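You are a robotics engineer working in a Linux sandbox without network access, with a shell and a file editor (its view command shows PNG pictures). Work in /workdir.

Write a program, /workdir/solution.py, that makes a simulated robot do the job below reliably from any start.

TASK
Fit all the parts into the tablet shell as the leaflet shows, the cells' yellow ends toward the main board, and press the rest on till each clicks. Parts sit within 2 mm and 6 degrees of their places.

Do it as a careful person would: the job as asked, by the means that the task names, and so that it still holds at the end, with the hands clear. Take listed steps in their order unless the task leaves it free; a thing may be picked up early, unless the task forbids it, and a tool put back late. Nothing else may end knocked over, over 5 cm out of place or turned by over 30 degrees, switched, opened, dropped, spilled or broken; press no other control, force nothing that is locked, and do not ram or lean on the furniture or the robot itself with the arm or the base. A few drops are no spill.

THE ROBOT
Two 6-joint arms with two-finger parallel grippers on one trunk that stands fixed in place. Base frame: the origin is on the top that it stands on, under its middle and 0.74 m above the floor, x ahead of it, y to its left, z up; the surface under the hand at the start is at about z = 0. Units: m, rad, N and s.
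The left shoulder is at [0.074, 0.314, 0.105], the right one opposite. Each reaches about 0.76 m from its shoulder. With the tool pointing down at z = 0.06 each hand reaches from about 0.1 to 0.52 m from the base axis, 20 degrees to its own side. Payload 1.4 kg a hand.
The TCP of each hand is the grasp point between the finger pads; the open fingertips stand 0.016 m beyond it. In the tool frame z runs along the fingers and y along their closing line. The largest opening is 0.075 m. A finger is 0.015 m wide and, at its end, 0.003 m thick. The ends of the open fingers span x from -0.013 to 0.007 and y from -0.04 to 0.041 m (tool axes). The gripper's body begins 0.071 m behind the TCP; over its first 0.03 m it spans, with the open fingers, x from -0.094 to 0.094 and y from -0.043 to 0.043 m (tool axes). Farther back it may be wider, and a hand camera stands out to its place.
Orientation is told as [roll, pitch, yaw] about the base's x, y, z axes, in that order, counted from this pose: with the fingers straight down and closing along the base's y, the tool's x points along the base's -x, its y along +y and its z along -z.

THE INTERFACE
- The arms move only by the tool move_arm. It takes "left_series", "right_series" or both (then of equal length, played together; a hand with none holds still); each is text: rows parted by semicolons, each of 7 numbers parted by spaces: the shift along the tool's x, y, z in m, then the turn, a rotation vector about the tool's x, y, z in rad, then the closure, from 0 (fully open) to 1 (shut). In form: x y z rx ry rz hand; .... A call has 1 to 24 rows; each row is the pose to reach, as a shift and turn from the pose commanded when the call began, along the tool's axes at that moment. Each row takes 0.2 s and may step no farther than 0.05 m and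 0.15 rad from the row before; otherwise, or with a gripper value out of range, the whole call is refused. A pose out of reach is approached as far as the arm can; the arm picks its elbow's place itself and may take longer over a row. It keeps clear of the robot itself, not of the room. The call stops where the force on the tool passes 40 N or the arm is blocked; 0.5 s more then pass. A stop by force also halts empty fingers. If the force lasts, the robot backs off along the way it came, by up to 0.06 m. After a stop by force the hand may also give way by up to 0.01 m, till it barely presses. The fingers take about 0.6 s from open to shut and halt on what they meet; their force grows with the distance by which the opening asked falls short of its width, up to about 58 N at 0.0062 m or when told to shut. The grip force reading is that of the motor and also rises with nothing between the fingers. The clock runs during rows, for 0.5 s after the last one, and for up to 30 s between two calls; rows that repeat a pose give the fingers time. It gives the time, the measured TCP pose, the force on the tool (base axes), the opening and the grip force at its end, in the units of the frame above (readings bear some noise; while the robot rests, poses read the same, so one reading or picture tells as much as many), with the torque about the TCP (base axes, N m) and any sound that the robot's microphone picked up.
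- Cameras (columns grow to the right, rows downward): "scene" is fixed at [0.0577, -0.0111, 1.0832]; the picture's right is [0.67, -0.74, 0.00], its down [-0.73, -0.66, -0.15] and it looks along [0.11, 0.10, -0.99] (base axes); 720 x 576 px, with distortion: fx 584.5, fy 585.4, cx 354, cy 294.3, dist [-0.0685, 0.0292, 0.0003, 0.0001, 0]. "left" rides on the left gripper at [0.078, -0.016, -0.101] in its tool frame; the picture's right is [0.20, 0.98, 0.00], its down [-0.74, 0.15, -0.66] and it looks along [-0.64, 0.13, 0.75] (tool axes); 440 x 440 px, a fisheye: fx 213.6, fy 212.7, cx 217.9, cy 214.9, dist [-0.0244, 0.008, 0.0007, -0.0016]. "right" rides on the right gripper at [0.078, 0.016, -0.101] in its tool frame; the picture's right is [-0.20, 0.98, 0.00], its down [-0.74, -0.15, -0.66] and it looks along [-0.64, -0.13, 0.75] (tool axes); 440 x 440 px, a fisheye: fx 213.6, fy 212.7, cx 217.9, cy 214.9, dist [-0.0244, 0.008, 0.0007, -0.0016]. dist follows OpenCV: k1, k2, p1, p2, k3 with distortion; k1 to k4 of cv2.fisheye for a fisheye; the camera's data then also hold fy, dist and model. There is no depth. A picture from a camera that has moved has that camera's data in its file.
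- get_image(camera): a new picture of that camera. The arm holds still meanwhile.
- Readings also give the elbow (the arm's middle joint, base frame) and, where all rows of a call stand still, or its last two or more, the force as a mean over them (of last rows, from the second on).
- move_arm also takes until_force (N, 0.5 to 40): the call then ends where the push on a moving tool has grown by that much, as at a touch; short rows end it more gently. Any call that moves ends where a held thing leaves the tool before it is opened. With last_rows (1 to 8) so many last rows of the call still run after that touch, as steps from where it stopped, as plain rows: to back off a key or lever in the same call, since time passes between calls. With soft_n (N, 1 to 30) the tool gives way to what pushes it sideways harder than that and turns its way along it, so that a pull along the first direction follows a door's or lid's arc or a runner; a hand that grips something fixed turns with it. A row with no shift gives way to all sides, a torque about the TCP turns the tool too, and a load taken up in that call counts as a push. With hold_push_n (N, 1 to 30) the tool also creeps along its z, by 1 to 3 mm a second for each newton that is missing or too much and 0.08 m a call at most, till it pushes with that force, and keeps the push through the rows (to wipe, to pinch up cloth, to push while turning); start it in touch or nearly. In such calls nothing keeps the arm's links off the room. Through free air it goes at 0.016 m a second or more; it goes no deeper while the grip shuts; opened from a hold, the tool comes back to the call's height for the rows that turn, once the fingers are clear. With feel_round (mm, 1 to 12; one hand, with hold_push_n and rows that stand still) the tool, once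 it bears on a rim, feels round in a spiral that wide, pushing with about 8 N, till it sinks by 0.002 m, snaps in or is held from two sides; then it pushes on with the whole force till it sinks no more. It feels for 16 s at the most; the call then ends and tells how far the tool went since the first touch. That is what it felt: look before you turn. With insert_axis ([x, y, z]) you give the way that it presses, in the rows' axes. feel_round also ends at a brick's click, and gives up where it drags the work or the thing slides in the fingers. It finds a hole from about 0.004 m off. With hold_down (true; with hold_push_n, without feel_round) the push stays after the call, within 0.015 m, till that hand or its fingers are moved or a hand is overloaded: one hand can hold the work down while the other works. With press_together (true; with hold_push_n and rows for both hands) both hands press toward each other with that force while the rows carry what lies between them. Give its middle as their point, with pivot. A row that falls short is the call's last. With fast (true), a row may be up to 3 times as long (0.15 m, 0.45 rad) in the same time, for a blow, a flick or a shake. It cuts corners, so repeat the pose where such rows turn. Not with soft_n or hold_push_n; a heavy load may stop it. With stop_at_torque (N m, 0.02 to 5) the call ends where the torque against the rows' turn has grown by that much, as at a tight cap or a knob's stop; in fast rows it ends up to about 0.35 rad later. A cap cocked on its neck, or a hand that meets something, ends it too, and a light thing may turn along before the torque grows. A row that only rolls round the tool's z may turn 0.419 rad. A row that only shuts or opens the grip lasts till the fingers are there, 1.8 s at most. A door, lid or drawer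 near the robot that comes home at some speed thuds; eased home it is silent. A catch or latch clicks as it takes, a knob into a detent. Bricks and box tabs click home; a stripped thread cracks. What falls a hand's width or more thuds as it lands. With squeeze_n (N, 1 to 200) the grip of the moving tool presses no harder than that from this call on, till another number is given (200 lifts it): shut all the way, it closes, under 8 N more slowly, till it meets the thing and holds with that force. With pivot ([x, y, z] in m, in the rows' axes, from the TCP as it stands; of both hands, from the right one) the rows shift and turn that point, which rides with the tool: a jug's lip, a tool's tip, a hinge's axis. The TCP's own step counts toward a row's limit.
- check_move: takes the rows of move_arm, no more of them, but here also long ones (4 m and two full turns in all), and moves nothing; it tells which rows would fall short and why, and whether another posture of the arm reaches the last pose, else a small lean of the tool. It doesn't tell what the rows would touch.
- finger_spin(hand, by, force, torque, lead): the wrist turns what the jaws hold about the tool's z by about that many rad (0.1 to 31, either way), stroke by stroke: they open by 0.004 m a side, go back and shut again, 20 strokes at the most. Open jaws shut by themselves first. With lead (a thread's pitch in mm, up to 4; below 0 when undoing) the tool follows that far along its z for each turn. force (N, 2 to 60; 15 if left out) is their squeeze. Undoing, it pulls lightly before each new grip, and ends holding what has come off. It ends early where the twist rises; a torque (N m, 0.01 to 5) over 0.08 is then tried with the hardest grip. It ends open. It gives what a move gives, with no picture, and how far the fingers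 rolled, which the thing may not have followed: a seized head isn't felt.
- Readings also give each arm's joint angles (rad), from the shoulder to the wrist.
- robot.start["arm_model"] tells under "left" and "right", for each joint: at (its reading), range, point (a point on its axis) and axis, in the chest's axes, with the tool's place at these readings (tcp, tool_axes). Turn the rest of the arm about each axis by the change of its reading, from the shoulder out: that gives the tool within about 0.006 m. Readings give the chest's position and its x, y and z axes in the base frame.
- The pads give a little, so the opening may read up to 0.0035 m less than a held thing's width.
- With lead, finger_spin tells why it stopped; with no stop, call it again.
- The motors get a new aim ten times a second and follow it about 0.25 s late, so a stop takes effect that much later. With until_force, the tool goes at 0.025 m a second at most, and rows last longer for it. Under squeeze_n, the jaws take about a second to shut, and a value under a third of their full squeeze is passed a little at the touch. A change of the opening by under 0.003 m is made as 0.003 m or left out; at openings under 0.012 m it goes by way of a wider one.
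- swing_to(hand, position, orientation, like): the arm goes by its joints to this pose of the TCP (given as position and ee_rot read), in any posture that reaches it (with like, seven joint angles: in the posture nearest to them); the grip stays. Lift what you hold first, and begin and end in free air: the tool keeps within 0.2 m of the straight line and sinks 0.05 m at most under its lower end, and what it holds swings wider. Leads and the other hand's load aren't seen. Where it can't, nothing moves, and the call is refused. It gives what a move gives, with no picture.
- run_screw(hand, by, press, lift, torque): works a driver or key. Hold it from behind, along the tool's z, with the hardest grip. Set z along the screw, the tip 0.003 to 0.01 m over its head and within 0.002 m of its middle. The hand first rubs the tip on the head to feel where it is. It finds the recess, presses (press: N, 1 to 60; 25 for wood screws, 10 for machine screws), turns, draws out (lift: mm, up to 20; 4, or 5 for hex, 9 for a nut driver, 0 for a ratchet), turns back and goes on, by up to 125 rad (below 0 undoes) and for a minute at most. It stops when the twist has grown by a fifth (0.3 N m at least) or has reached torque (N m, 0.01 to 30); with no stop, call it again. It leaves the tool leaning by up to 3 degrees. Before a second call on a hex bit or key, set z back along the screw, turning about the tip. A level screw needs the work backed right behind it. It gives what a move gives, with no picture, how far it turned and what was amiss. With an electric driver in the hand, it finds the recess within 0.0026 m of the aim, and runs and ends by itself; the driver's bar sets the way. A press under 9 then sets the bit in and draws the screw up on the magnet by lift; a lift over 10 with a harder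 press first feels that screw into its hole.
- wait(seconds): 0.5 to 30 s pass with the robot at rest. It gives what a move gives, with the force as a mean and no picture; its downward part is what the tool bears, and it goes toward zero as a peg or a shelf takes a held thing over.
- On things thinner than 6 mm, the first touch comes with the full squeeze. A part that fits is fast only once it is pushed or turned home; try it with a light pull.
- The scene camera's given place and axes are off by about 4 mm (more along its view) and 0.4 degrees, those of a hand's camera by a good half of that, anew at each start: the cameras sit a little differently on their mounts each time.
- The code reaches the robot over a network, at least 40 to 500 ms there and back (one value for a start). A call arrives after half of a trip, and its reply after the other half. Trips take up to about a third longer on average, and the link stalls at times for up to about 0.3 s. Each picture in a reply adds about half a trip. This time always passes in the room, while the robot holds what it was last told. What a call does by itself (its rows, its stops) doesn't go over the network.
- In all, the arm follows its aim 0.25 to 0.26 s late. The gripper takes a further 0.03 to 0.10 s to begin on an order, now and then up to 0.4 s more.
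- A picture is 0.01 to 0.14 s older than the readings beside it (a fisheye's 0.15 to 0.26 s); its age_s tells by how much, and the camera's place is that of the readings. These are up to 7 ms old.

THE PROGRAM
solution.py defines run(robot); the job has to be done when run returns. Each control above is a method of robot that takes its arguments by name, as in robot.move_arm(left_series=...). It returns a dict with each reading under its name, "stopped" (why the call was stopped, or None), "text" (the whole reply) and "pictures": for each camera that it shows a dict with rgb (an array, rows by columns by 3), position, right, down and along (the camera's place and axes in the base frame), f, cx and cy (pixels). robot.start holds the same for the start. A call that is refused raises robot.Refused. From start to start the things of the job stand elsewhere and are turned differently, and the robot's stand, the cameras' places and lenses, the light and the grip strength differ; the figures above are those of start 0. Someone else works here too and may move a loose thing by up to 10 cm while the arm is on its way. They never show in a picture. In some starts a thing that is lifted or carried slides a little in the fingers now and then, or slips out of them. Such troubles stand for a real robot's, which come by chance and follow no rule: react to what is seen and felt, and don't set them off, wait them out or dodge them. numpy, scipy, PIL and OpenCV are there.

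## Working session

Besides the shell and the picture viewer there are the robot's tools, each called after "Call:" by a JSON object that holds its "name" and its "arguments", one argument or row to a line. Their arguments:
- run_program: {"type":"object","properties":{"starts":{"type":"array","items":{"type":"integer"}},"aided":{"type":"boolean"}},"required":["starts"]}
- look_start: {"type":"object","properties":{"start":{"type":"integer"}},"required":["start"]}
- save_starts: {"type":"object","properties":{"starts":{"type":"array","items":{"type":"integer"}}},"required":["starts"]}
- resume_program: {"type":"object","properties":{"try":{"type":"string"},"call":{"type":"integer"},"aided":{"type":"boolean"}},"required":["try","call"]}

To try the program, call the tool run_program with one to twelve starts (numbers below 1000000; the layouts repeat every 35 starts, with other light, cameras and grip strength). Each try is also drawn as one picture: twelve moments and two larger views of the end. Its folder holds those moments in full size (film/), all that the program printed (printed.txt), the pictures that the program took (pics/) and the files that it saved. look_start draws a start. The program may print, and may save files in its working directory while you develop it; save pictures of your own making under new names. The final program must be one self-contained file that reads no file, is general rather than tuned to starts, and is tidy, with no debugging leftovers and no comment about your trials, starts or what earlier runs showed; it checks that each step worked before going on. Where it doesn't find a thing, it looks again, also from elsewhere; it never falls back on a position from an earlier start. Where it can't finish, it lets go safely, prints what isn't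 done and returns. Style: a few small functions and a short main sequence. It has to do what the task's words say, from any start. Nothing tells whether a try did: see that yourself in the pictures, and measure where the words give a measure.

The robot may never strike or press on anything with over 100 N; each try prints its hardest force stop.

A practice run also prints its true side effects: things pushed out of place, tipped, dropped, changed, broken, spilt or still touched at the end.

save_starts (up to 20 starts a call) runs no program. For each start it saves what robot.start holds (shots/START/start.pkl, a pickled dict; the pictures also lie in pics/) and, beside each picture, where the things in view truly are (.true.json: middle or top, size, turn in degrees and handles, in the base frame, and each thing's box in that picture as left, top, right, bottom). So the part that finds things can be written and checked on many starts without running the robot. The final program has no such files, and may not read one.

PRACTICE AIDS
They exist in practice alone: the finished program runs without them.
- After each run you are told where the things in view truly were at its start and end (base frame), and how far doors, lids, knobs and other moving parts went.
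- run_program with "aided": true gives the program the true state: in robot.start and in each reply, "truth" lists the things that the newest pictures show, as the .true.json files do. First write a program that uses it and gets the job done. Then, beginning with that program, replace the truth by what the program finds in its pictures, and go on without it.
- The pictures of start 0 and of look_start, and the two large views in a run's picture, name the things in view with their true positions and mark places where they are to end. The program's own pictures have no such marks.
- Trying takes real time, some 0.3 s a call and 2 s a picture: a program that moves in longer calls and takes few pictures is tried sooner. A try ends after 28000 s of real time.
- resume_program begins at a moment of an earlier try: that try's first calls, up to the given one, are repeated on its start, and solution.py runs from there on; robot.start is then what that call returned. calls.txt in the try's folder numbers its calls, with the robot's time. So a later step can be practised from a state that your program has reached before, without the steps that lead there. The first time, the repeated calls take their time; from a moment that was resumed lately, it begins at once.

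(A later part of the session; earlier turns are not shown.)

```bash
cd /workdir; cat src/p1*.py src/p2*.py
```

```text
import copy
import itertools
import re
import time

import cv2
import numpy as np
from numpy.linalg import inv, norm
from scipy import fft
from scipy.spatial.transform import Rotation

MM = 1e-3


# ---------------------------------------------------------------- geometry

def frame(shift=(0, 0, 0), turn=(0, 0, 0)):
    """4 x 4 pose from a shift and a rotation vector or matrix."""
    pose = np.eye(4)
    pose[:3, :3] = turn if np.ndim(turn) == 2 else cv2.Rodrigues(np.array(turn, float))[0]
    pose[:3, 3] = shift
    return pose


def flat(x=0, y=0, z=0, yaw=0):
    return frame((x, y, z), (0, 0, yaw))


def twist(pose):
    """Shift and rotation vector of any number of poses."""
    turn = Rotation.from_matrix(pose[..., :3, :3].reshape(-1, 3, 3)).as_rotvec()
    return np.concatenate([pose[..., :3, 3], turn.reshape(*pose.shape[:-2], 3)], -1)


def untwist(step):
    return frame(step[:3], step[3:])


def apply(pose, points):
    return np.asarray(points) @ pose[:3, :3].T + pose[:3, 3]


def unit(v):
    return v / (norm(v, axis=-1, keepdims=True) + 1e-12)


def adjoint(pose):
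    matrix = np.zeros((6, 6))
    matrix[:3, :3] = matrix[3:, 3:] = pose[:3, :3]
    matrix[:3, 3:] = np.cross(pose[:3, 3], pose[:3, :3].T).T
    return matrix


def heading(pose):
    return np.arctan2(pose[1, 0], pose[0, 0])


def raised(pose, by):
    return flat(z=by) @ pose


YCC = np.array([[1 / 3, 1 / 3, 1 / 3], [.5, -.5, 0], [.25, .25, -.5]])


class Solid:
    """Convex solid between two rings of corners (mm), painted (red, green, blue, spread).

    edges names those to look for in pictures: t(op), b(ottom), v(ertical)."""

    def __init__(self, low, high, top, side=None, edges='tbv'):
        low, high = np.array(low) * MM, np.array(high) * MM
        next_low, next_high = np.roll(low, -1, 0), np.roll(high, -1, 0)
        self.corners = np.r_[low, high]
        self.normals = np.r_[[[0, 0, 1], [0, 0, -1]], unit(np.cross(next_low - low, high - low))]
        self.offsets = (self.normals @ self.corners.T).max(1)
        side = side or (*(.6 * np.array(top[:3])), .7 * top[3] + 12)
        paint = np.array([top] + [side] * (len(low) + 1), float)
        self.paint = np.c_[paint[:, :3] @ YCC.T, paint[:, 3]]
        self.face = np.minimum(np.arange(len(paint)), 5 if len(low) == 4 else 2)
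        ends = {'t': (high, next_high), 'b': (low, next_low), 'v': (low, high)}
        self.edges = np.concatenate([np.stack(ends[k], 1) for k in edges] + [np.zeros((0, 2, 3))])

    def moved(self, pose):
        solid = copy.copy(self)
        solid.corners, solid.offsets = apply(pose, self.corners), self.offsets + self.normals @ pose[:3, 3]
        return solid


def outline(width, length, radius=0):
    if not radius:
        return np.array([[1, 1], [-1, 1], [-1, -1], [1, -1]]) * (width / 2, length / 2)
    angle = (np.arange(16) + .5) * np.pi / 8
    ring = np.c_[np.cos(angle), np.sin(angle)]
    return np.sign(ring) * (width / 2 - radius, length / 2 - radius) + 1.013 * radius * ring


def box(x, y, width, length, bottom, top, paint, side=None, radius=0, edges=None):
    ring = outline(width, length, radius) + (x, y)
    if edges is None:
        edges = 'tb' if top - bottom > 2.5 else 't'
    return Solid(np.c_[ring, [bottom] * len(ring)], np.c_[ring, [top] * len(ring)], paint, side, edges)


# ---------------------------------------------------------------- shapes (dev: parametrised)
ALU=(130,130,137,35); PATCH=(88,88,93,12); BLACK=(38,38,40,10); ORANGE=(215,105,40,20); WHITE=(180,183,183,15); STEEL=(150,148,145,60)
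GOLD=(190,160,70,40); BLUE=(35,50,100,20); GREEN=(35,85,55,18); FILM=(190,110,40,20); COPPER=(170,85,40,35); YELLOW=(205,160,45,20); PAPER=(205,203,195,20); DARK=(55,54,54,12); MESH=(115,112,112,25)
RUBBER=(45,44,43,10)
D=dict(floor=18,rim=3.6,sw=244,sh=164,guide_h=2,guide_t=1.5,clear=.35,cellx=40,celly=-14,spx=99,spy=48,camx=70,camy=50,boardy=48,chy=-67,inset=1,
       clampx=128,clampy=45,clampw=12,clamph=30,clampz=2,wall=2.5,rib=1.3,bguide=3.1,plate=10,platew=275,plateh=139,
       tr=6.36,tw=170,th=236,tz=5.21,ped=12,pinset=3,lcx=42,lcy=75,lsy=-15,lky=-85,tw2=170,th2=236,rbx=-22,rby=93,rhx=-25,rhy=37,rcy=-13,rcx=5,rchx=-47.5,rchy=-81,rsx=18,rlx=65.5,rly=54,
       sp_h=5.52,sp_mw=14.4,sp_mh=20.5,lc_h=6.08,lc_H=7.59,lc_d=11.21,sc_h=5.04,sc_H=6.66,sc_d=7.82,mo_h=4.55,mo_d=4.99,can_h=2.16,hs_h=1,
       rb_w=10,rb_h=2,rb_p=8,rb_f=1.,rb_f0=.5,ch_t=1.84,ch_bx=17.93,ch_bw=6.22,ch_bh=11.2,ch_bz=4.42,ch_uw=8.98,ch_uh=6.79,ch_uy=-4.5,ch_uz=4.79,ch_cy=3.97,ch_cw=11.78,ch_ch=5.1,ch_cz=5,
       ce_h=4.87,ce_lw=53.97,ce_l0=-32.2,ce_l1=24.1,ce_y0=23.92,ce_y1=32.4,ce_yw=53.54,ce_wy=-19.48,ce_wh=8.26,mb_t=1.36,mb_lx=-24,mb_sx=22,mb_fy=5.9,mb_fz=2.79,mb_fw=2.2,mb_cx=40,mb_cy=-11.58,mb_cw=11.77,mb_ch=5.49,mb_cz=3.78,mb_fi=0,mb_gw=9.24,mb_gh=2.08)
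FINGER=np.array([(-5.3,5.35,.3,2.75,-.8),(-16.7,5.45,.2,5.05,-13.9),(-30.1,5.7,1.1,7.5,-28.2),(-42.4,5.9,4.2,28.5,-78.8)])
def finger_shape(side):
    rings=[np.c_[outline(x1-x0,y1-y0)+((x0+x1)/2,side*(y0+y1)/2),[z]*4] for x0,x1,y0,y1,z in FINGER]
    shape=[Solid(low,high,RUBBER,RUBBER,edges) for high,low,edges in zip(rings,rings[1:],('tv','v','v'))]
    for solid in shape: solid.face[:]=0
    shape[-1].edges[:,0]=shape[-1].edges.mean(1)
    return shape
def shell_shape(D=D):
    g=type('G',(),D); z=g.floor
    S=[box(0,0,g.platew,g.plateh,0,g.plate,(55,53,53,12),edges='t'),box(0,0,g.sw,g.sh,z-2,z,ALU,radius=10,edges='')]
    for s in (-1,1):
        S+=[box(s*(g.sw-g.wall)/2,0,g.wall,g.sh-20,z-2,z+g.rim,ALU,edges='t'),box(0,s*(g.sh-g.wall)/2,g.sw-20,g.wall,z-2,z+g.rim,ALU,edges='t')]
        S+=[box(s*g.clampx,t*g.clampy,g.clampw,g.clamph,g.plate,z+g.clampz,ORANGE,edges='t') for t in (-1,1)]
    seats=[(s*g.cellx,g.celly,55,66) for s in (-1,1)]+[(s*g.spx,t*g.spy,20,34) for s in (-1,1) for t in (-1,1)]
    seats+=[(-g.camx,g.camy,15,15),(g.camx,g.camy,11,11),(-g.spx,0,12,12),(0,g.chy,44,16),(0,g.boardy,104,32)]
    S+=[box(x,g.boardy,8,28,z,z+g.rib,ALU) for x in (-44,0,44)]
    for x,y,w,h in seats:
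        S.append(box(x,y,w-2*g.inset,h-2*g.inset,z,z+.05,PATCH))
        a,b=w/2+g.clear,h/2+g.clear; t=g.guide_t; la,lb=min(7,w*.3),min(7,h*.3); top=z+(g.guide_h if w<100 else g.bguide)
        for sx in (-1,1):
            for sy in (-1,1):
                S+=[box(x+sx*(a+t-(la+t)/2),y+sy*(b+t/2),la+t,t,z,top,BLACK,BLACK,edges='t'),box(x+sx*(a+t/2),y+sy*(b-lb/2),t,lb,z,top,BLACK,BLACK,edges='t')]
    return S
SIZE=dict(speaker=(20,34),large=(15,15),small=(11,11),motor=(12,12),cell=(55,66),board=(104,32),charger=(44,16),longcan=(30,16),shortcan=(22,16),longrib=(12,108),shortrib=(12,30),spreader=(80,18))
def stands(D=D):
    g=type('G',(),D)
    return dict(trayL=[('cell',s*g.lcx,g.lcy,0) for s in (-1,1)]+[('speaker',x,g.lsy,0) for x in (-66,-22,22,66)]+[('motor',-50,g.lky,0),('large',0,g.lky,0),('small',50,g.lky,0)],
      trayR=[('board',g.rbx,g.rby,0),('spreader',g.rhx,g.rhy,0),('longcan',g.rcx,g.rcy,0),('shortcan',g.rcx-60,g.rcy,0),('charger',g.rchx,g.rchy,180),('shortrib',g.rsx,g.rchy,0),('shortrib',g.rsx+44,g.rchy,0),('longrib',g.rlx,g.rly,0)])
def part_shape(kind,D=D,at=(0,0,0),sg=1):
    g=type('G',(),D)
    def b(x,y,w,h,z0,z1,*a,r=0,**k): return box(sg*x+at[0],sg*y+at[1],w,h,z0+at[2],z1+at[2],*a,radius=r,**k)
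    def ribbon(L): return [b(0,0,g.rb_w,L-2*g.rb_p,g.rb_f0,g.rb_f,FILM)]+[b(0,s*(L-g.rb_p)/2,12,g.rb_p,0,g.rb_h,STEEL) for s in (-1,1)]
    def socket(x,y,w,h,z0,z1): return [b(x,y,w,h,z0,z1,BLACK),b(x,y,g.mb_gw,g.mb_gh,z1,z1+.05,GOLD)]
    def fence(x,w): return [b(x,g.mb_fy,w-2*g.mb_fi,16-2*g.mb_fi,g.mb_t,g.mb_fz,STEEL),b(x,g.mb_fy,w-2*g.mb_fi-2*g.mb_fw,16-2*g.mb_fi-2*g.mb_fw,g.mb_fz,g.mb_fz+.05,BLACK)]
    return dict(speaker=lambda:[b(0,0,20,34,0,g.sp_h,DARK,BLACK),b(0,0,g.sp_mw,g.sp_mh,g.sp_h,g.sp_h+.05,MESH)],
      large=lambda:[b(0,0,15,15,0,g.lc_h,STEEL),b(0,0,g.lc_d,g.lc_d,g.lc_h,g.lc_H,BLACK,BLACK,r=g.lc_d/2)],
      small=lambda:[b(0,0,11,11,0,g.sc_h,STEEL),b(0,0,g.sc_d,g.sc_d,g.sc_h,g.sc_H,BLACK,BLACK,r=g.sc_d/2)],
      motor=lambda:[b(0,0,12,12,0,g.mo_h,GOLD,r=6),b(0,0,g.mo_d,g.mo_d,g.mo_h,g.mo_h+.3,BLACK,r=g.mo_d/2)],
      longcan=lambda:[b(0,0,30,16,0,g.can_h,STEEL)],shortcan=lambda:[b(0,0,22,16,0,g.can_h,STEEL)],spreader=lambda:[b(0,0,80,18,0,g.hs_h,COPPER)],
      longrib=lambda:ribbon(108),shortrib=lambda:ribbon(30),
      charger=lambda:[b(0,0,44,16,0,g.ch_t,BLUE),b(0,g.ch_uy,g.ch_uw,g.ch_uh,g.ch_t,g.ch_uz,STEEL)]+[b(s*g.ch_bx,0,g.ch_bw,g.ch_bh,g.ch_t,g.ch_bz,DARK) for s in (-1,1)]+socket(0,g.ch_cy,g.ch_cw,g.ch_ch,g.ch_t,g.ch_cz),
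      cell=lambda:[b(0,0,55,66,0,g.ce_h,STEEL,STEEL,edges='b'),b(0,(g.ce_l0+g.ce_l1)/2,g.ce_lw,g.ce_l1-g.ce_l0,g.ce_h,g.ce_h+.05,DARK,DARK),b(0,(g.ce_y0+g.ce_y1)/2,g.ce_yw,g.ce_y1-g.ce_y0,g.ce_h,g.ce_h+.1,YELLOW,YELLOW),b(0,g.ce_wy,g.ce_lw,g.ce_wh,g.ce_h,g.ce_h+.1,PAPER,PAPER)],
      board=lambda:[b(0,0,104,32,0,g.mb_t,GREEN)]+fence(g.mb_lx,30)+fence(g.mb_sx,22)+sum([socket(s*g.mb_cx,g.mb_cy,g.mb_cw,g.mb_ch,g.mb_t,g.mb_cz) for s in (-1,0,1)],[]))[kind]()
def tray_shape(name,D=D,full=False):
    g=type('G',(),D); w,h=(g.tw,g.th) if name=='trayL' else (g.tw2,g.th2)
    S=[box(0,0,w,h,0,g.tz,WHITE,radius=g.tr,edges='t')]
    for k,x,y,a in stands(D)[name]:
        S.append(box(x,y,SIZE[k][0]-2*g.pinset,SIZE[k][1]-2*g.pinset,g.tz,g.ped,WHITE))
        if full and k not in ('cell','board'): S+=part_shape(k,D,(x,y,g.ped),-1 if a else 1)
    return S

SHAPES={k:part_shape(k) for k in SIZE}; SHAPES.update(shell=shell_shape(),trayL=tray_shape('trayL'),trayR=tray_shape('trayR'))
STANDS=stands()
SEATS=dict(board=[(0,48,19.3)],charger=[(0,-67,18)],cell=[(-40,-14,18),(40,-14,18)],motor=[(-99,0,18)],large=[(-70,50,18)],small=[(70,50,18)],speaker=[(s*99,t*48,18) for s in(-1,1) for t in(-1,1)],
  longcan=[(-24,54,22)],shortcan=[(22,54,22)],longrib=[(0,-13.3,23)],shortrib=[(-40,25.5,23),(40,25.5,23)],spreader=[(0,54,24)])
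GRIPPED=dict(board=(0,32,1.5),charger=(0,16,1.5),cell=(55,66,4.8),motor=(12,12,4),large=(15,15,5),small=(11,11,4.5),speaker=(20,34,6),longcan=(30,16,2),shortcan=(22,16,2),longrib=(10,0,1),shortrib=(10,0,1),spreader=(0,18,1))
PRESS=dict(charger=[(-9,0),(9,0)],longrib=[(0,0),(0,50),(0,-50)],shortrib=[(0,11)],board=[(0,0),(-44,4),(44,4)],spreader=[(0,0),(-24,0),(22,0)])
```

```bash
cd /workdir; cat src/p3*.py src/p4_*.py src/p4b*.py
```

```text
# ---------------------------------------------------------------- belief

class World:
    """One Kalman filter over the poses of all bodies, each told relative to its parent."""

    def __init__(self):
        self.bodies, self.cov = [], np.zeros((0, 0))

    def jacobian(self, body, reference=None):
        """How the state moves a body, in its own axes, relative to another."""
        matrix, back = np.zeros((6, len(self.cov))), inv(body.pose())
        for sign, end in ((1, body), (-1, reference)):
            for link in end.chain() if end else []:
                matrix[:, link.slot] += sign * adjoint(back @ link.pose()) @ link.basis
        return matrix

    def shift(self, change):
        for body in self.bodies:
            if change[body.slot].any():
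                body.nudge(change[body.slot])

    def tie(self, body, reference, pose, spread):
        """Take in that a body has this pose relative to another; false if that is not believable."""
        slopes, miss = self.jacobian(body, reference), twist(inv(body.seen_from(reference)) @ pose)
        weight = inv(slopes @ self.cov @ slopes.T + np.diag(np.square(spread)) * MM ** 2)
        if miss @ weight @ miss > 40:
            return False
        gain = self.cov @ slopes.T @ weight
        self.shift(gain @ miss)
        self.cov = self.cov - gain @ slopes @ self.cov
        return True

    def save(self):
        return self.cov.copy(), [dict(vars(body)) for body in self.bodies]

    def restore(self, saved):
        self.cov = saved[0].copy()
        for body, fields in zip(self.bodies, saved[1]):
            vars(body).update(fields)


class Body:
    basis = np.eye(6)

    def __init__(self, world, parent, local, spread, solids=()):
        self.world, self.solids = world, solids
        self.slot = slice(len(world.cov), len(world.cov) + 6)
        world.cov = np.pad(world.cov, (0, 6))
        world.bodies.append(self)
        self.put(parent, local, spread)

    def put(self, parent, local, spread):
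        """Forget what was known; spread is along and about the body's axes (mm, mrad)."""
        self.parent, self.local = parent, local
        self.world.cov[self.slot] = self.world.cov[:, self.slot] = 0
        self.loosen(spread)

    def loosen(self, spread):
        self.world.cov[self.slot, self.slot] += np.diag(np.square(spread)) * MM ** 2

    def nudge(self, step):
        self.local = self.local @ untwist(step)

    def pose(self):
        return self.parent.pose() @ self.local if self.parent else self.local

    def seen_from(self, other):
        return inv(other.pose()) @ self.pose()

    def chain(self):
        return (self.parent.chain() if self.parent else []) + [self]


class Camera(Body):
    gain = None


# ---------------------------------------------------------------- fitting shapes to a picture

TAPS = np.arange(-4., 5)
SPOTS = (np.arange(-19, 19) + .5) / 3
BLUR = np.exp(-.5 * ((TAPS[:, None] - SPOTS) / .9) ** 2).astype(np.float32)
BLUR /= BLUR.sum(1, keepdims=True)
RIDGE = (BLUR[:, 1:] + BLUR[:, :-1]) / 2
BEND = np.diff(BLUR)
CROSS = np.array([(-1, 0, 0), (0, -1, 0), (0, 0, 0), (0, 1, 0), (1, 0, 0)])
STAGES = [(6, .5, (2.5, 2, 1.5, 1.2, 1, .7, .7)), (3, .25, (1, .7, .7, .5, .5)), (2, .25, (.5, .4, .4, .4))]


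def directions(image):
    """Per pixel, the doubled angle of the edge there as a vector, at most 1 long."""
    soft = cv2.GaussianBlur(image, (0, 0), .7)
    gx, gy = cv2.Sobel(soft, -1, 1, 0) / 8, cv2.Sobel(soft, -1, 0, 1) / 8
    weight = 1 / ((gx * gx + gy * gy).sum(2) + 25)
    return np.dstack([(gx * gx - gy * gy).sum(2) * weight, 2 * (gx * gy).sum(2) * weight])


class View:
    """A picture in brightness and two colour differences, with its lens."""

    def __init__(self, picture, camera):
        self.picture, self.camera, self.focal, self.known = picture, camera, picture['f'], None
        rgb = picture['rgb'].astype(np.float32)
        self.free = np.zeros(rgb.shape[:2], np.uint8)
        self.free[2:-2, 2:-2] = 1
        if picture['model'] == 'fisheye':
            v, u = np.indices(self.free.shape)
            gripper = (v > 290) & (abs(u - picture['cx']) < 135)
            self.free[gripper | (np.hypot(u - picture['cx'], v - picture['cy']) > 219)] = 0
        if camera.gain is None:
            light = rgb[self.free > 0]
            low, high = np.percentile(light.min(1), (60, 90))
            camera.gain = np.median(light[(low <= light.min(1)) & (light.min(1) <= high)], 0) / 182
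        self.ycc = (rgb / camera.gain @ YCC.T).astype(np.float32)
        self.lines = directions(self.ycc * np.float32([1, 1.5, 1.5])) * self.free[..., None]

    def project(self, points):
        lens, (x, y, z) = self.picture, np.moveaxis(points, -1, 0)
        d = lens['dist']
        if lens['model'] == 'fisheye':
            r = np.hypot(x, y) + 1e-12
            angle = np.minimum(np.arctan2(r, z), 1.7)
            q = angle * angle
            k = angle * (1 + q * (d[0] + q * (d[1] + q * (d[2] + q * d[3])))) / r
            u, v = x * k, y * k
        else:
            x, y = x / np.maximum(z, MM), y / np.maximum(z, MM)
            q = np.minimum(x * x + y * y, 1.2)
            k = 1 + q * (d[0] + q * (d[1] + q * d[4]))
            u = x * k + 2 * d[2] * x * y + d[3] * (q + 2 * x * x)
            v = y * k + 2 * d[3] * x * y + d[2] * (q + 2 * y * y)
        return np.stack([lens['f'] * u + lens['cx'], lens['fy'] * v + lens['cy']], -1).astype(np.float32)

    def sample(self, image, points, how=cv2.INTER_LINEAR):
        return cv2.remap(image, self.project(points), None, how)


class Sketch:
    """Solids as a camera sees them."""

    def __init__(self, view, bodies):
        self.view, self.bodies = view, bodies
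        back = inv(view.camera.pose())
        self.poses = [back @ body.pose() for body in bodies]
        self.solids = [(b, solid) for b, body in enumerate(bodies) for solid in body.solids]
        self.paints = np.concatenate([[ANY]] + [solid.paint for _, solid in self.solids]).astype(np.float32)
        self.solid_of = np.concatenate([[-1]] + [[k] * len(s.paint) for k, (_, s) in enumerate(self.solids)])
        self.body_of = np.array([b for b, _ in self.solids] + [-1])[self.solid_of]
        self.cones = []
        for b, solid in self.solids:
            corners = unit(apply(self.poses[b], solid.corners))
            axis = unit(corners.sum(0))
            self.cones.append((axis, np.arccos(min(1, (corners @ axis).min()))))

    def cast(self, rays, slack):
        """Face and depth that each ray meets; rays come in bundles slack px wide."""
        middle, rays, first = unit(rays[:, rays.shape[1] // 2]), rays.astype(np.float32), 1
        depth, face = np.full(rays.shape[:2], np.inf, np.float32), np.zeros(rays.shape[:2], int)
        for (b, solid), (axis, cone) in zip(self.solids, self.cones):
            near = np.flatnonzero(middle @ axis > np.cos(min(3, cone + slack / self.view.focal)))
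            normals = solid.normals @ self.poses[b][:3, :3].T
            offsets = (solid.offsets + normals @ self.poses[b][:3, 3]).astype(np.float32)[:, None, None]
            front = offsets[:, 0, 0] < 0
            if len(near) and front.any():
                along = np.tensordot(normals.astype(np.float32), rays[near], (1, 2))
                enter = offsets[front] / np.minimum(along[front], -1e-9)
                leave = (offsets[~front] / np.maximum(along[~front], 1e-9)).min(0)
                hit = enter.max(0)
                i, j = np.nonzero((hit < leave) & (hit < depth[near]))
                depth[near[i], j] = hit[i, j]
                face[near[i], j] = first + solid.face[front][enter[:, i, j].argmax(0)]
            first += len(solid.paint)
        return face, depth

    def trace(self, wanted):
        """Spread points over the wanted bodies' visible edges; false if there are none."""
        view = self.view
        lines = [apply(self.poses[b], s.edges[:None if self.bodies[b] in wanted else 0]) for b, s in self.solids]
        solid = np.repeat(np.arange(len(lines)), [len(line) for line in lines])
        lines = np.concatenate(lines)
        span = norm(unit(lines[:, 0]) - unit(lines[:, 1]), axis=1) * view.focal
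        count = np.where(span < 1.5, 0, np.maximum(1, np.round(span / np.clip(span / 8, 3, 8)))).astype(int)
        i = np.repeat(np.arange(len(lines)), count)
        share = (np.arange(len(i)) - np.repeat(np.cumsum(count) - count, count) + .5) / count[i]
        run = lines[i, 1] - lines[i, 0]
        self.points = lines[i, 0] + run * share[:, None]
        self.across, self.length, solid = unit(np.cross(self.points, run)), span[i] / count[i], solid[i]
        if len(solid):
            keep = view.sample(view.free, self.rays(TAPS[[0, -1]]), cv2.INTER_NEAREST).all(1)
            self.points, self.across, self.length, solid = (a[keep] for a in (self.points, self.across, self.length, solid))
        if len(solid):
            face, depth = self.cast(self.rays(np.array([-.1, .1])), 2)
            own = (self.solid_of[face] == solid[:, None]) & (abs(depth.T - norm(self.points, axis=1)).T < 2 * MM)
            keep = (face[:, 0] != face[:, 1]) & own.any(1)
            self.points, self.across, self.length, solid = (a[keep] for a in (self.points, self.across, self.length, solid))
        self.owner = np.array([b for b, _ in self.solids])[solid]
        self.used, self.which = np.unique(self.owner, return_inverse=True)
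        return len(solid) > 0

    def rays(self, pixels):
        return unit(self.points)[:, None] + self.across[:, None] * pixels[:, None] / self.view.focal

    def motions(self, world):
        """How the state moves each traced body, in the camera's axes."""
        return np.concatenate([adjoint(self.poses[b]) @ world.jacobian(self.bodies[b], self.view.camera)
                               for b in self.used])

    def slopes(self, way):
        """How those motions move each point the given way in the picture (px)."""
        rows = np.zeros((len(way), len(self.used), 6))
        scale = self.view.focal / norm(self.points, axis=1)[:, None]
        rows[np.arange(len(way)), self.which] = np.c_[way, np.cross(self.points, way)] * scale
        return rows.reshape(len(way), -1)

    def expect(self):
        """Mean colours across each edge point, and the weights of brightness and of hue."""
        face, depth = self.cast(self.rays(SPOTS), 8)
        paint = self.paints[face]
        mean = BLUR @ paint[..., :3]
        faces = BLUR @ ((face[:, :, None] == face[:, None]) * paint[..., 3:] ** 2) @ BLUR.T
        self.contrast = mean.var(1).sum(-1) + np.trace(faces, 0, 1, 2) / len(TAPS) - faces.mean((1, 2))
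        front = self.body_of[np.where(depth[:, 1:] < depth[:, :-1], face[:, 1:], face[:, :-1])]
        jump = (face[:, 1:] != face[:, :-1]) * (abs(np.diff(paint[..., 0])) + paint[:, 1:, 3] + paint[:, :-1, 3])
        faces += (RIDGE * (jump * np.where(front != self.owner[:, None], 2, .1))[:, None] ** 2) @ RIDGE.T
        faces += (BEND * (SOFT * jump[:, None]) ** 2) @ BEND.T
        shade, grain = np.exp(-.5 * ((TAPS[:, None] - TAPS) / 4) ** 2), 6 * np.eye(len(TAPS))
        level, hue = mean[..., :1], mean[..., 1:]
        bright = faces + .04 * level @ level.transpose(0, 2, 1) + .01 * level.mean(1)[:, None] ** 2 * shade + grain
        tint = .1 * faces + .05 * hue @ hue.transpose(0, 2, 1) + 9 * shade + grain
        return mean, inv(bright).astype(np.float32), inv(tint).astype(np.float32)

    def compare(self, reach, step):
        """Likelihood of each edge point lying at each shift across its edge."""
        view, (mean, bright, tint) = self.view, self.expect()
        rays = self.rays(np.arange(TAPS[0] - reach, TAPS[-1] + reach + 1e-6, step))
        along = np.cross(unit(self.points), self.across)[:, None] / view.focal
        seen = sum(view.sample(view.ycc, rays + side * along, cv2.INTER_CUBIC) for side in (-.8, .8)) / 2
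        self.shifts = np.arange(-reach, reach + 1e-6, step)
        seen = seen[:, np.arange(len(self.shifts))[:, None] + np.round((TAPS - TAPS[0]) / step).astype(int)]
        miss = seen - mean[:, None]
        cost = sum(((miss[..., c] @ w) * miss[..., c]).sum(-1) for c, w in enumerate((bright, tint, tint)))
        contrast = np.minimum(seen.var(2).sum(-1), np.minimum(self.contrast / 4, CAP)[:, None])
        self.like = ((contrast + 20) / (cost + 12)) ** 6
        self.like /= self.like.max(1, keepdims=True)
        self.colours = seen[:, len(self.shifts) // 2].mean(1), mean.mean(1)

    def pull(self, shift, sigma):
        """Slope and curvature of each point's blurred log-likelihood, outliers discounted."""
        miss = (self.shifts - shift[:, None]) / sigma
        mass = self.like * np.exp(-.5 * miss * miss)
        total = mass.sum(1) + 1e-9
        inlier = total / (total + .2 * sigma / (self.shifts[1] - self.shifts[0]) * self.like.mean(1))
        mean = (mass * miss).sum(1) / total
        self.good = inlier * np.clip(1 - (mass * miss * miss).sum(1) / total + mean * mean, .1, 1)
        return inlier * mean / sigma, self.good / sigma ** 2

    def support(self, *bodies):
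        """Share of the bodies' edge points that lie on a matching edge, and their number."""
        own = np.isin(self.owner, [b for b, body in enumerate(self.bodies) if body in bodies])
        return (self.good[own] > .3).sum() / (own.sum() + 1), own.sum()

    def novelty(self, body, known):
        """Share of a body's matched edges that is left after those that another sketch explains as well."""
        hidden = Sketch(self.view, [body]).cast(known.rays(np.array([-1., 0, 1])), 3)[0].any(1)
        return max(0, 1 - known.length @ (hidden & (known.good > .3)) / (self.length @ (self.good > .3) + 1))

    def likeness(self, body):
        """How much of the body's visible surface, and of its worst large patch, has its colours."""
        view, b = self.view, self.bodies.index(body)
        corners, ticks = np.concatenate([solid.corners for solid in body.solids]), np.linspace(.05, .95, 20)
        grid = corners.min(0) + np.ptp(corners, axis=0) * [(x, y, .8) for x in ticks for y in ticks]
        rays = unit(apply(self.poses[b], grid))[:, None] + CROSS / view.focal
        face = self.cast(rays, 3)[0]
        shown = (self.body_of[face] == b).all(1) & view.sample(view.free, rays, cv2.INTER_NEAREST).all(1)
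        if shown.sum() < 20:
            return 0
        seen, face = view.sample(view.ycc, rays)[shown, 2], face[shown]
        paint, blend = self.paints[face].mean(1), self.paints[face].std(1)
        light = np.clip(seen[:, :1] / paint[:, :1], .4, 1.5)
        hue = norm(seen[:, 1:] - light * paint[:, 1:3], axis=1) - norm(blend[:, 1:3], axis=1)
        alike = hue < 10 + .4 * light[:, 0] * norm(paint[:, 1:3], axis=1)
        alike &= abs(seen[:, 0] - paint[:, 0]) < 10 + 1.8 * paint[:, 3] + .3 * paint[:, 0] + blend[:, 0]
        count = np.bincount(face[:, 2])
        worst = min((np.bincount(face[:, 2], alike) / np.maximum(count, 1))[count >= 16], default=1)
        return alike.mean() * min(1, .2 + 2 * worst)


def rough_fit(world, sketch, state, tries=1200):
    """Draw poses from their uncertainty and close in on those whose edges run along the picture's."""
    view, motions, sight = sketch.view, sketch.motions(world), unit(sketch.points)
    along, pixels = np.cross(sight, sketch.across), view.project(sight)
    value, vector = np.linalg.eigh(motions @ world.cov @ motions.T)
    vector, size = vector[:, value > 1e-10], np.sqrt(value[value > 1e-10])
    steps = [view.project(sight + way / view.focal) - pixels for way in (sketch.across, along)]
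    flow = sum(step[:, :, None] * (sketch.slopes(way) @ (vector * size))[:, None]
               for step, way in zip(steps, (sketch.across, along))).reshape(2 * len(sight), -1)
    angle = 2 * np.arctan2(steps[1][:, 1], steps[1][:, 0])
    want = -np.c_[np.cos(angle), np.sin(angle)].astype(np.float32)
    now = vector.T @ motions @ state / size
    mean, cov, best = now, np.eye(len(now)), now[None]
    for _ in range(8):
        spread = np.sqrt((flow @ cov * flow).sum() / len(flow))
        if spread < 1:
            break
        draws = np.r_[best[:1], RANDOM.multivariate_normal(mean, cov, tries, method='eigh')]
        spots = ((draws - now) @ flow.T).reshape(len(draws), -1, 2).astype(np.float32) + pixels
        lines = cv2.GaussianBlur(view.lines, (0, 0), np.clip(spread / 4, 1, 5))
        score = np.einsum('hij,ij->h', cv2.remap(lines, spots, None, cv2.INTER_NEAREST), want)
        best = draws[np.argsort(-score)[:tries // 50]]
        mean, cov = best.mean(0), .15 * cov + 1.2 * np.atleast_2d(np.cov(best.T))
    return world.cov @ motions.T @ (vector / size) @ best[:5].mean(0)


def fit(world, view, bodies, wanted, rough=1, stages=STAGES):
    """Update the belief so that the wanted bodies' edges match the picture; the other bodies only hide them."""
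    state = np.zeros(len(world.cov))
    for stage in [None] * rough + stages:
        sketch = Sketch(view, bodies)
        if not sketch.trace(wanted):
            world.shift(-state)
            return None
        if stage is None:
            new = rough_fit(world, sketch, state)
        else:
            sketch.compare(*stage[:2])
            motions, slopes = sketch.motions(world), sketch.slopes(sketch.across)
            gain, now, shift = world.cov @ motions.T, motions @ state, np.zeros(len(slopes))
            prior = motions @ gain
            for sigma in stage[2]:
                slope, weight = sketch.pull(shift, sigma)
                info = TRUST * (slopes.T * weight) @ slopes
                solve = inv(np.eye(len(prior)) + info @ prior)
                answer = solve @ (TRUST * slopes.T @ (slope + weight * shift) + info @ now)
                shift = slopes @ (prior @ answer - now)
            new = gain @ answer
        world.shift(new - state)
        state = new
    world.cov -= gain @ solve @ info @ gain.T
    world.cov = (world.cov + world.cov.T) / 2
    sketch.shift = shift
    return sketch


TRUST = .3
SOFT, CAP = 2., 100
ANY = (120, 0, 0, 70)
RANDOM = np.random.default_rng(0)


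# ---------------------------------------------------------------- searching a picture

def top_view(view, centre, reach, pitch, height):
    """The picture laid onto a level square, and where it shows anything."""
    ticks = (np.arange(4 * round(reach / pitch)) - .5) * pitch / 2 - reach
    grid = np.stack(np.broadcast_arrays(centre[0] + ticks, centre[1] + ticks[:, None], height), -1)
    points = apply(inv(view.camera.pose()), grid)
    shown = view.sample(view.free, points, cv2.INTER_NEAREST) * (unit(points)[..., 2] > .3)
    image = cv2.resize(view.sample(view.ycc, points), None, None, .5, .5, cv2.INTER_AREA)
    return image, cv2.erode(shown, np.ones((7, 7)))[::2, ::2].astype(np.float32)


def stencil(solids, yaw, pitch):
    """Colours of the solids from above, their weights, and the edges' directions."""
    half = int(max(norm(solid.corners[:, :2], axis=1).max() for solid in solids) / pitch) + 3
    image = np.zeros((6 * half + 3, 6 * half + 3, 5), np.float32)
    faces = np.zeros(image.shape[:2], np.uint8)
    solids = sorted(solids, key=lambda solid: solid.offsets[0])
    for k, solid in enumerate(solids):
        ring = apply(flat(yaw=yaw), solid.corners[len(solid.corners) // 2:])[:, :2] * 3 / pitch + 3 * half + 1
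        cv2.fillConvexPoly(faces, np.round(ring * 16).astype(np.int32), k + 1, cv2.LINE_8, 4)
    paints = np.array([(0, 0, 0, 0, 0)] + [(*solid.paint[0], 1) for solid in solids], np.float32)
    image = paints[faces]
    colour, spread, cover = [cv2.resize(image[..., c], None, None, 1 / 3, 1 / 3, cv2.INTER_AREA) for c in (slice(3), 3, 4)]
    colour, spread = colour / np.maximum(cover, .1)[..., None], spread / np.maximum(cover, .1)
    unrest = (cv2.dilate(colour, None) - cv2.erode(colour, None)).max(2)
    weight = (cover > .99) / (spread ** 2 + (unrest / 4) ** 2 + 150)
    return colour, weight / weight.sum(), directions(np.dstack([colour * cover[..., None], 60 * cover]))


def search(view, solids, centre, reach, pitch, height, yaws=(0, 2 * np.pi), most=20):
    """The likeliest level poses of a shape within reach of a place, by its edges and colours."""
    top = max(solid.offsets[0] for solid in solids)
    size = max(norm(solid.corners[:, :2], axis=1).max() for solid in solids)
    reach = round((reach + size) / pitch) * pitch
    image, shown = top_view(view, centre, reach, pitch, height + top)
    scale, shape = np.float32([1, 2, 2]), [fft.next_fast_len(len(image), True)] * 2
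    spectrum = lambda layers: fft.rfft2(np.moveaxis(layers, 2, 0).astype(np.float32), shape)
    layers = np.dstack([directions(image), image * scale, ((image * scale) ** 2).sum(2), shown]) * shown[..., None]
    layers, best, angle = spectrum(layers), np.full(shape, -9.), np.zeros(shape)
    for yaw in np.arange(*yaws, min(.2, 1.6 * pitch / size)):
        colour, weight, lines = stencil(solids, yaw, pitch)
        colour, half = colour * scale, len(weight) // 2
        own = spectrum(np.dstack([lines / norm(lines, axis=2).sum(), colour * weight[..., None], weight,
                                  (colour ** 2).sum(2) * weight])).conj()
        both = own * layers
        sums = [both[:2].sum(0), both[2:5].sum(0), both[5], both[6], own[5] * layers[6]]
        edges, cross, seen, drawn, share = np.roll(fft.irfft2(np.array(sums), shape), (half, half), (1, 2))
        light = np.clip(cross / np.maximum(drawn, 1), .6, 1.5)
        cost = np.maximum(0, seen / light ** 2 - 2 * cross / light + drawn) / np.maximum(share, .01)
        score = edges - cost / (cost + 1500) - (share < .5)
        angle[score > best], best = yaw, np.maximum(score, best)
    peaks = np.argwhere((best == cv2.dilate(best, np.ones((7, 7)))) & (best > -.6))
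    peaks = sorted(map(tuple, peaks), key=lambda peak: -best[peak])[:most]
    return [(best[v, u], flat(centre[0] + u * pitch - reach, centre[1] + v * pitch - reach, height, angle[v, u]))
            for v, u in peaks]
```

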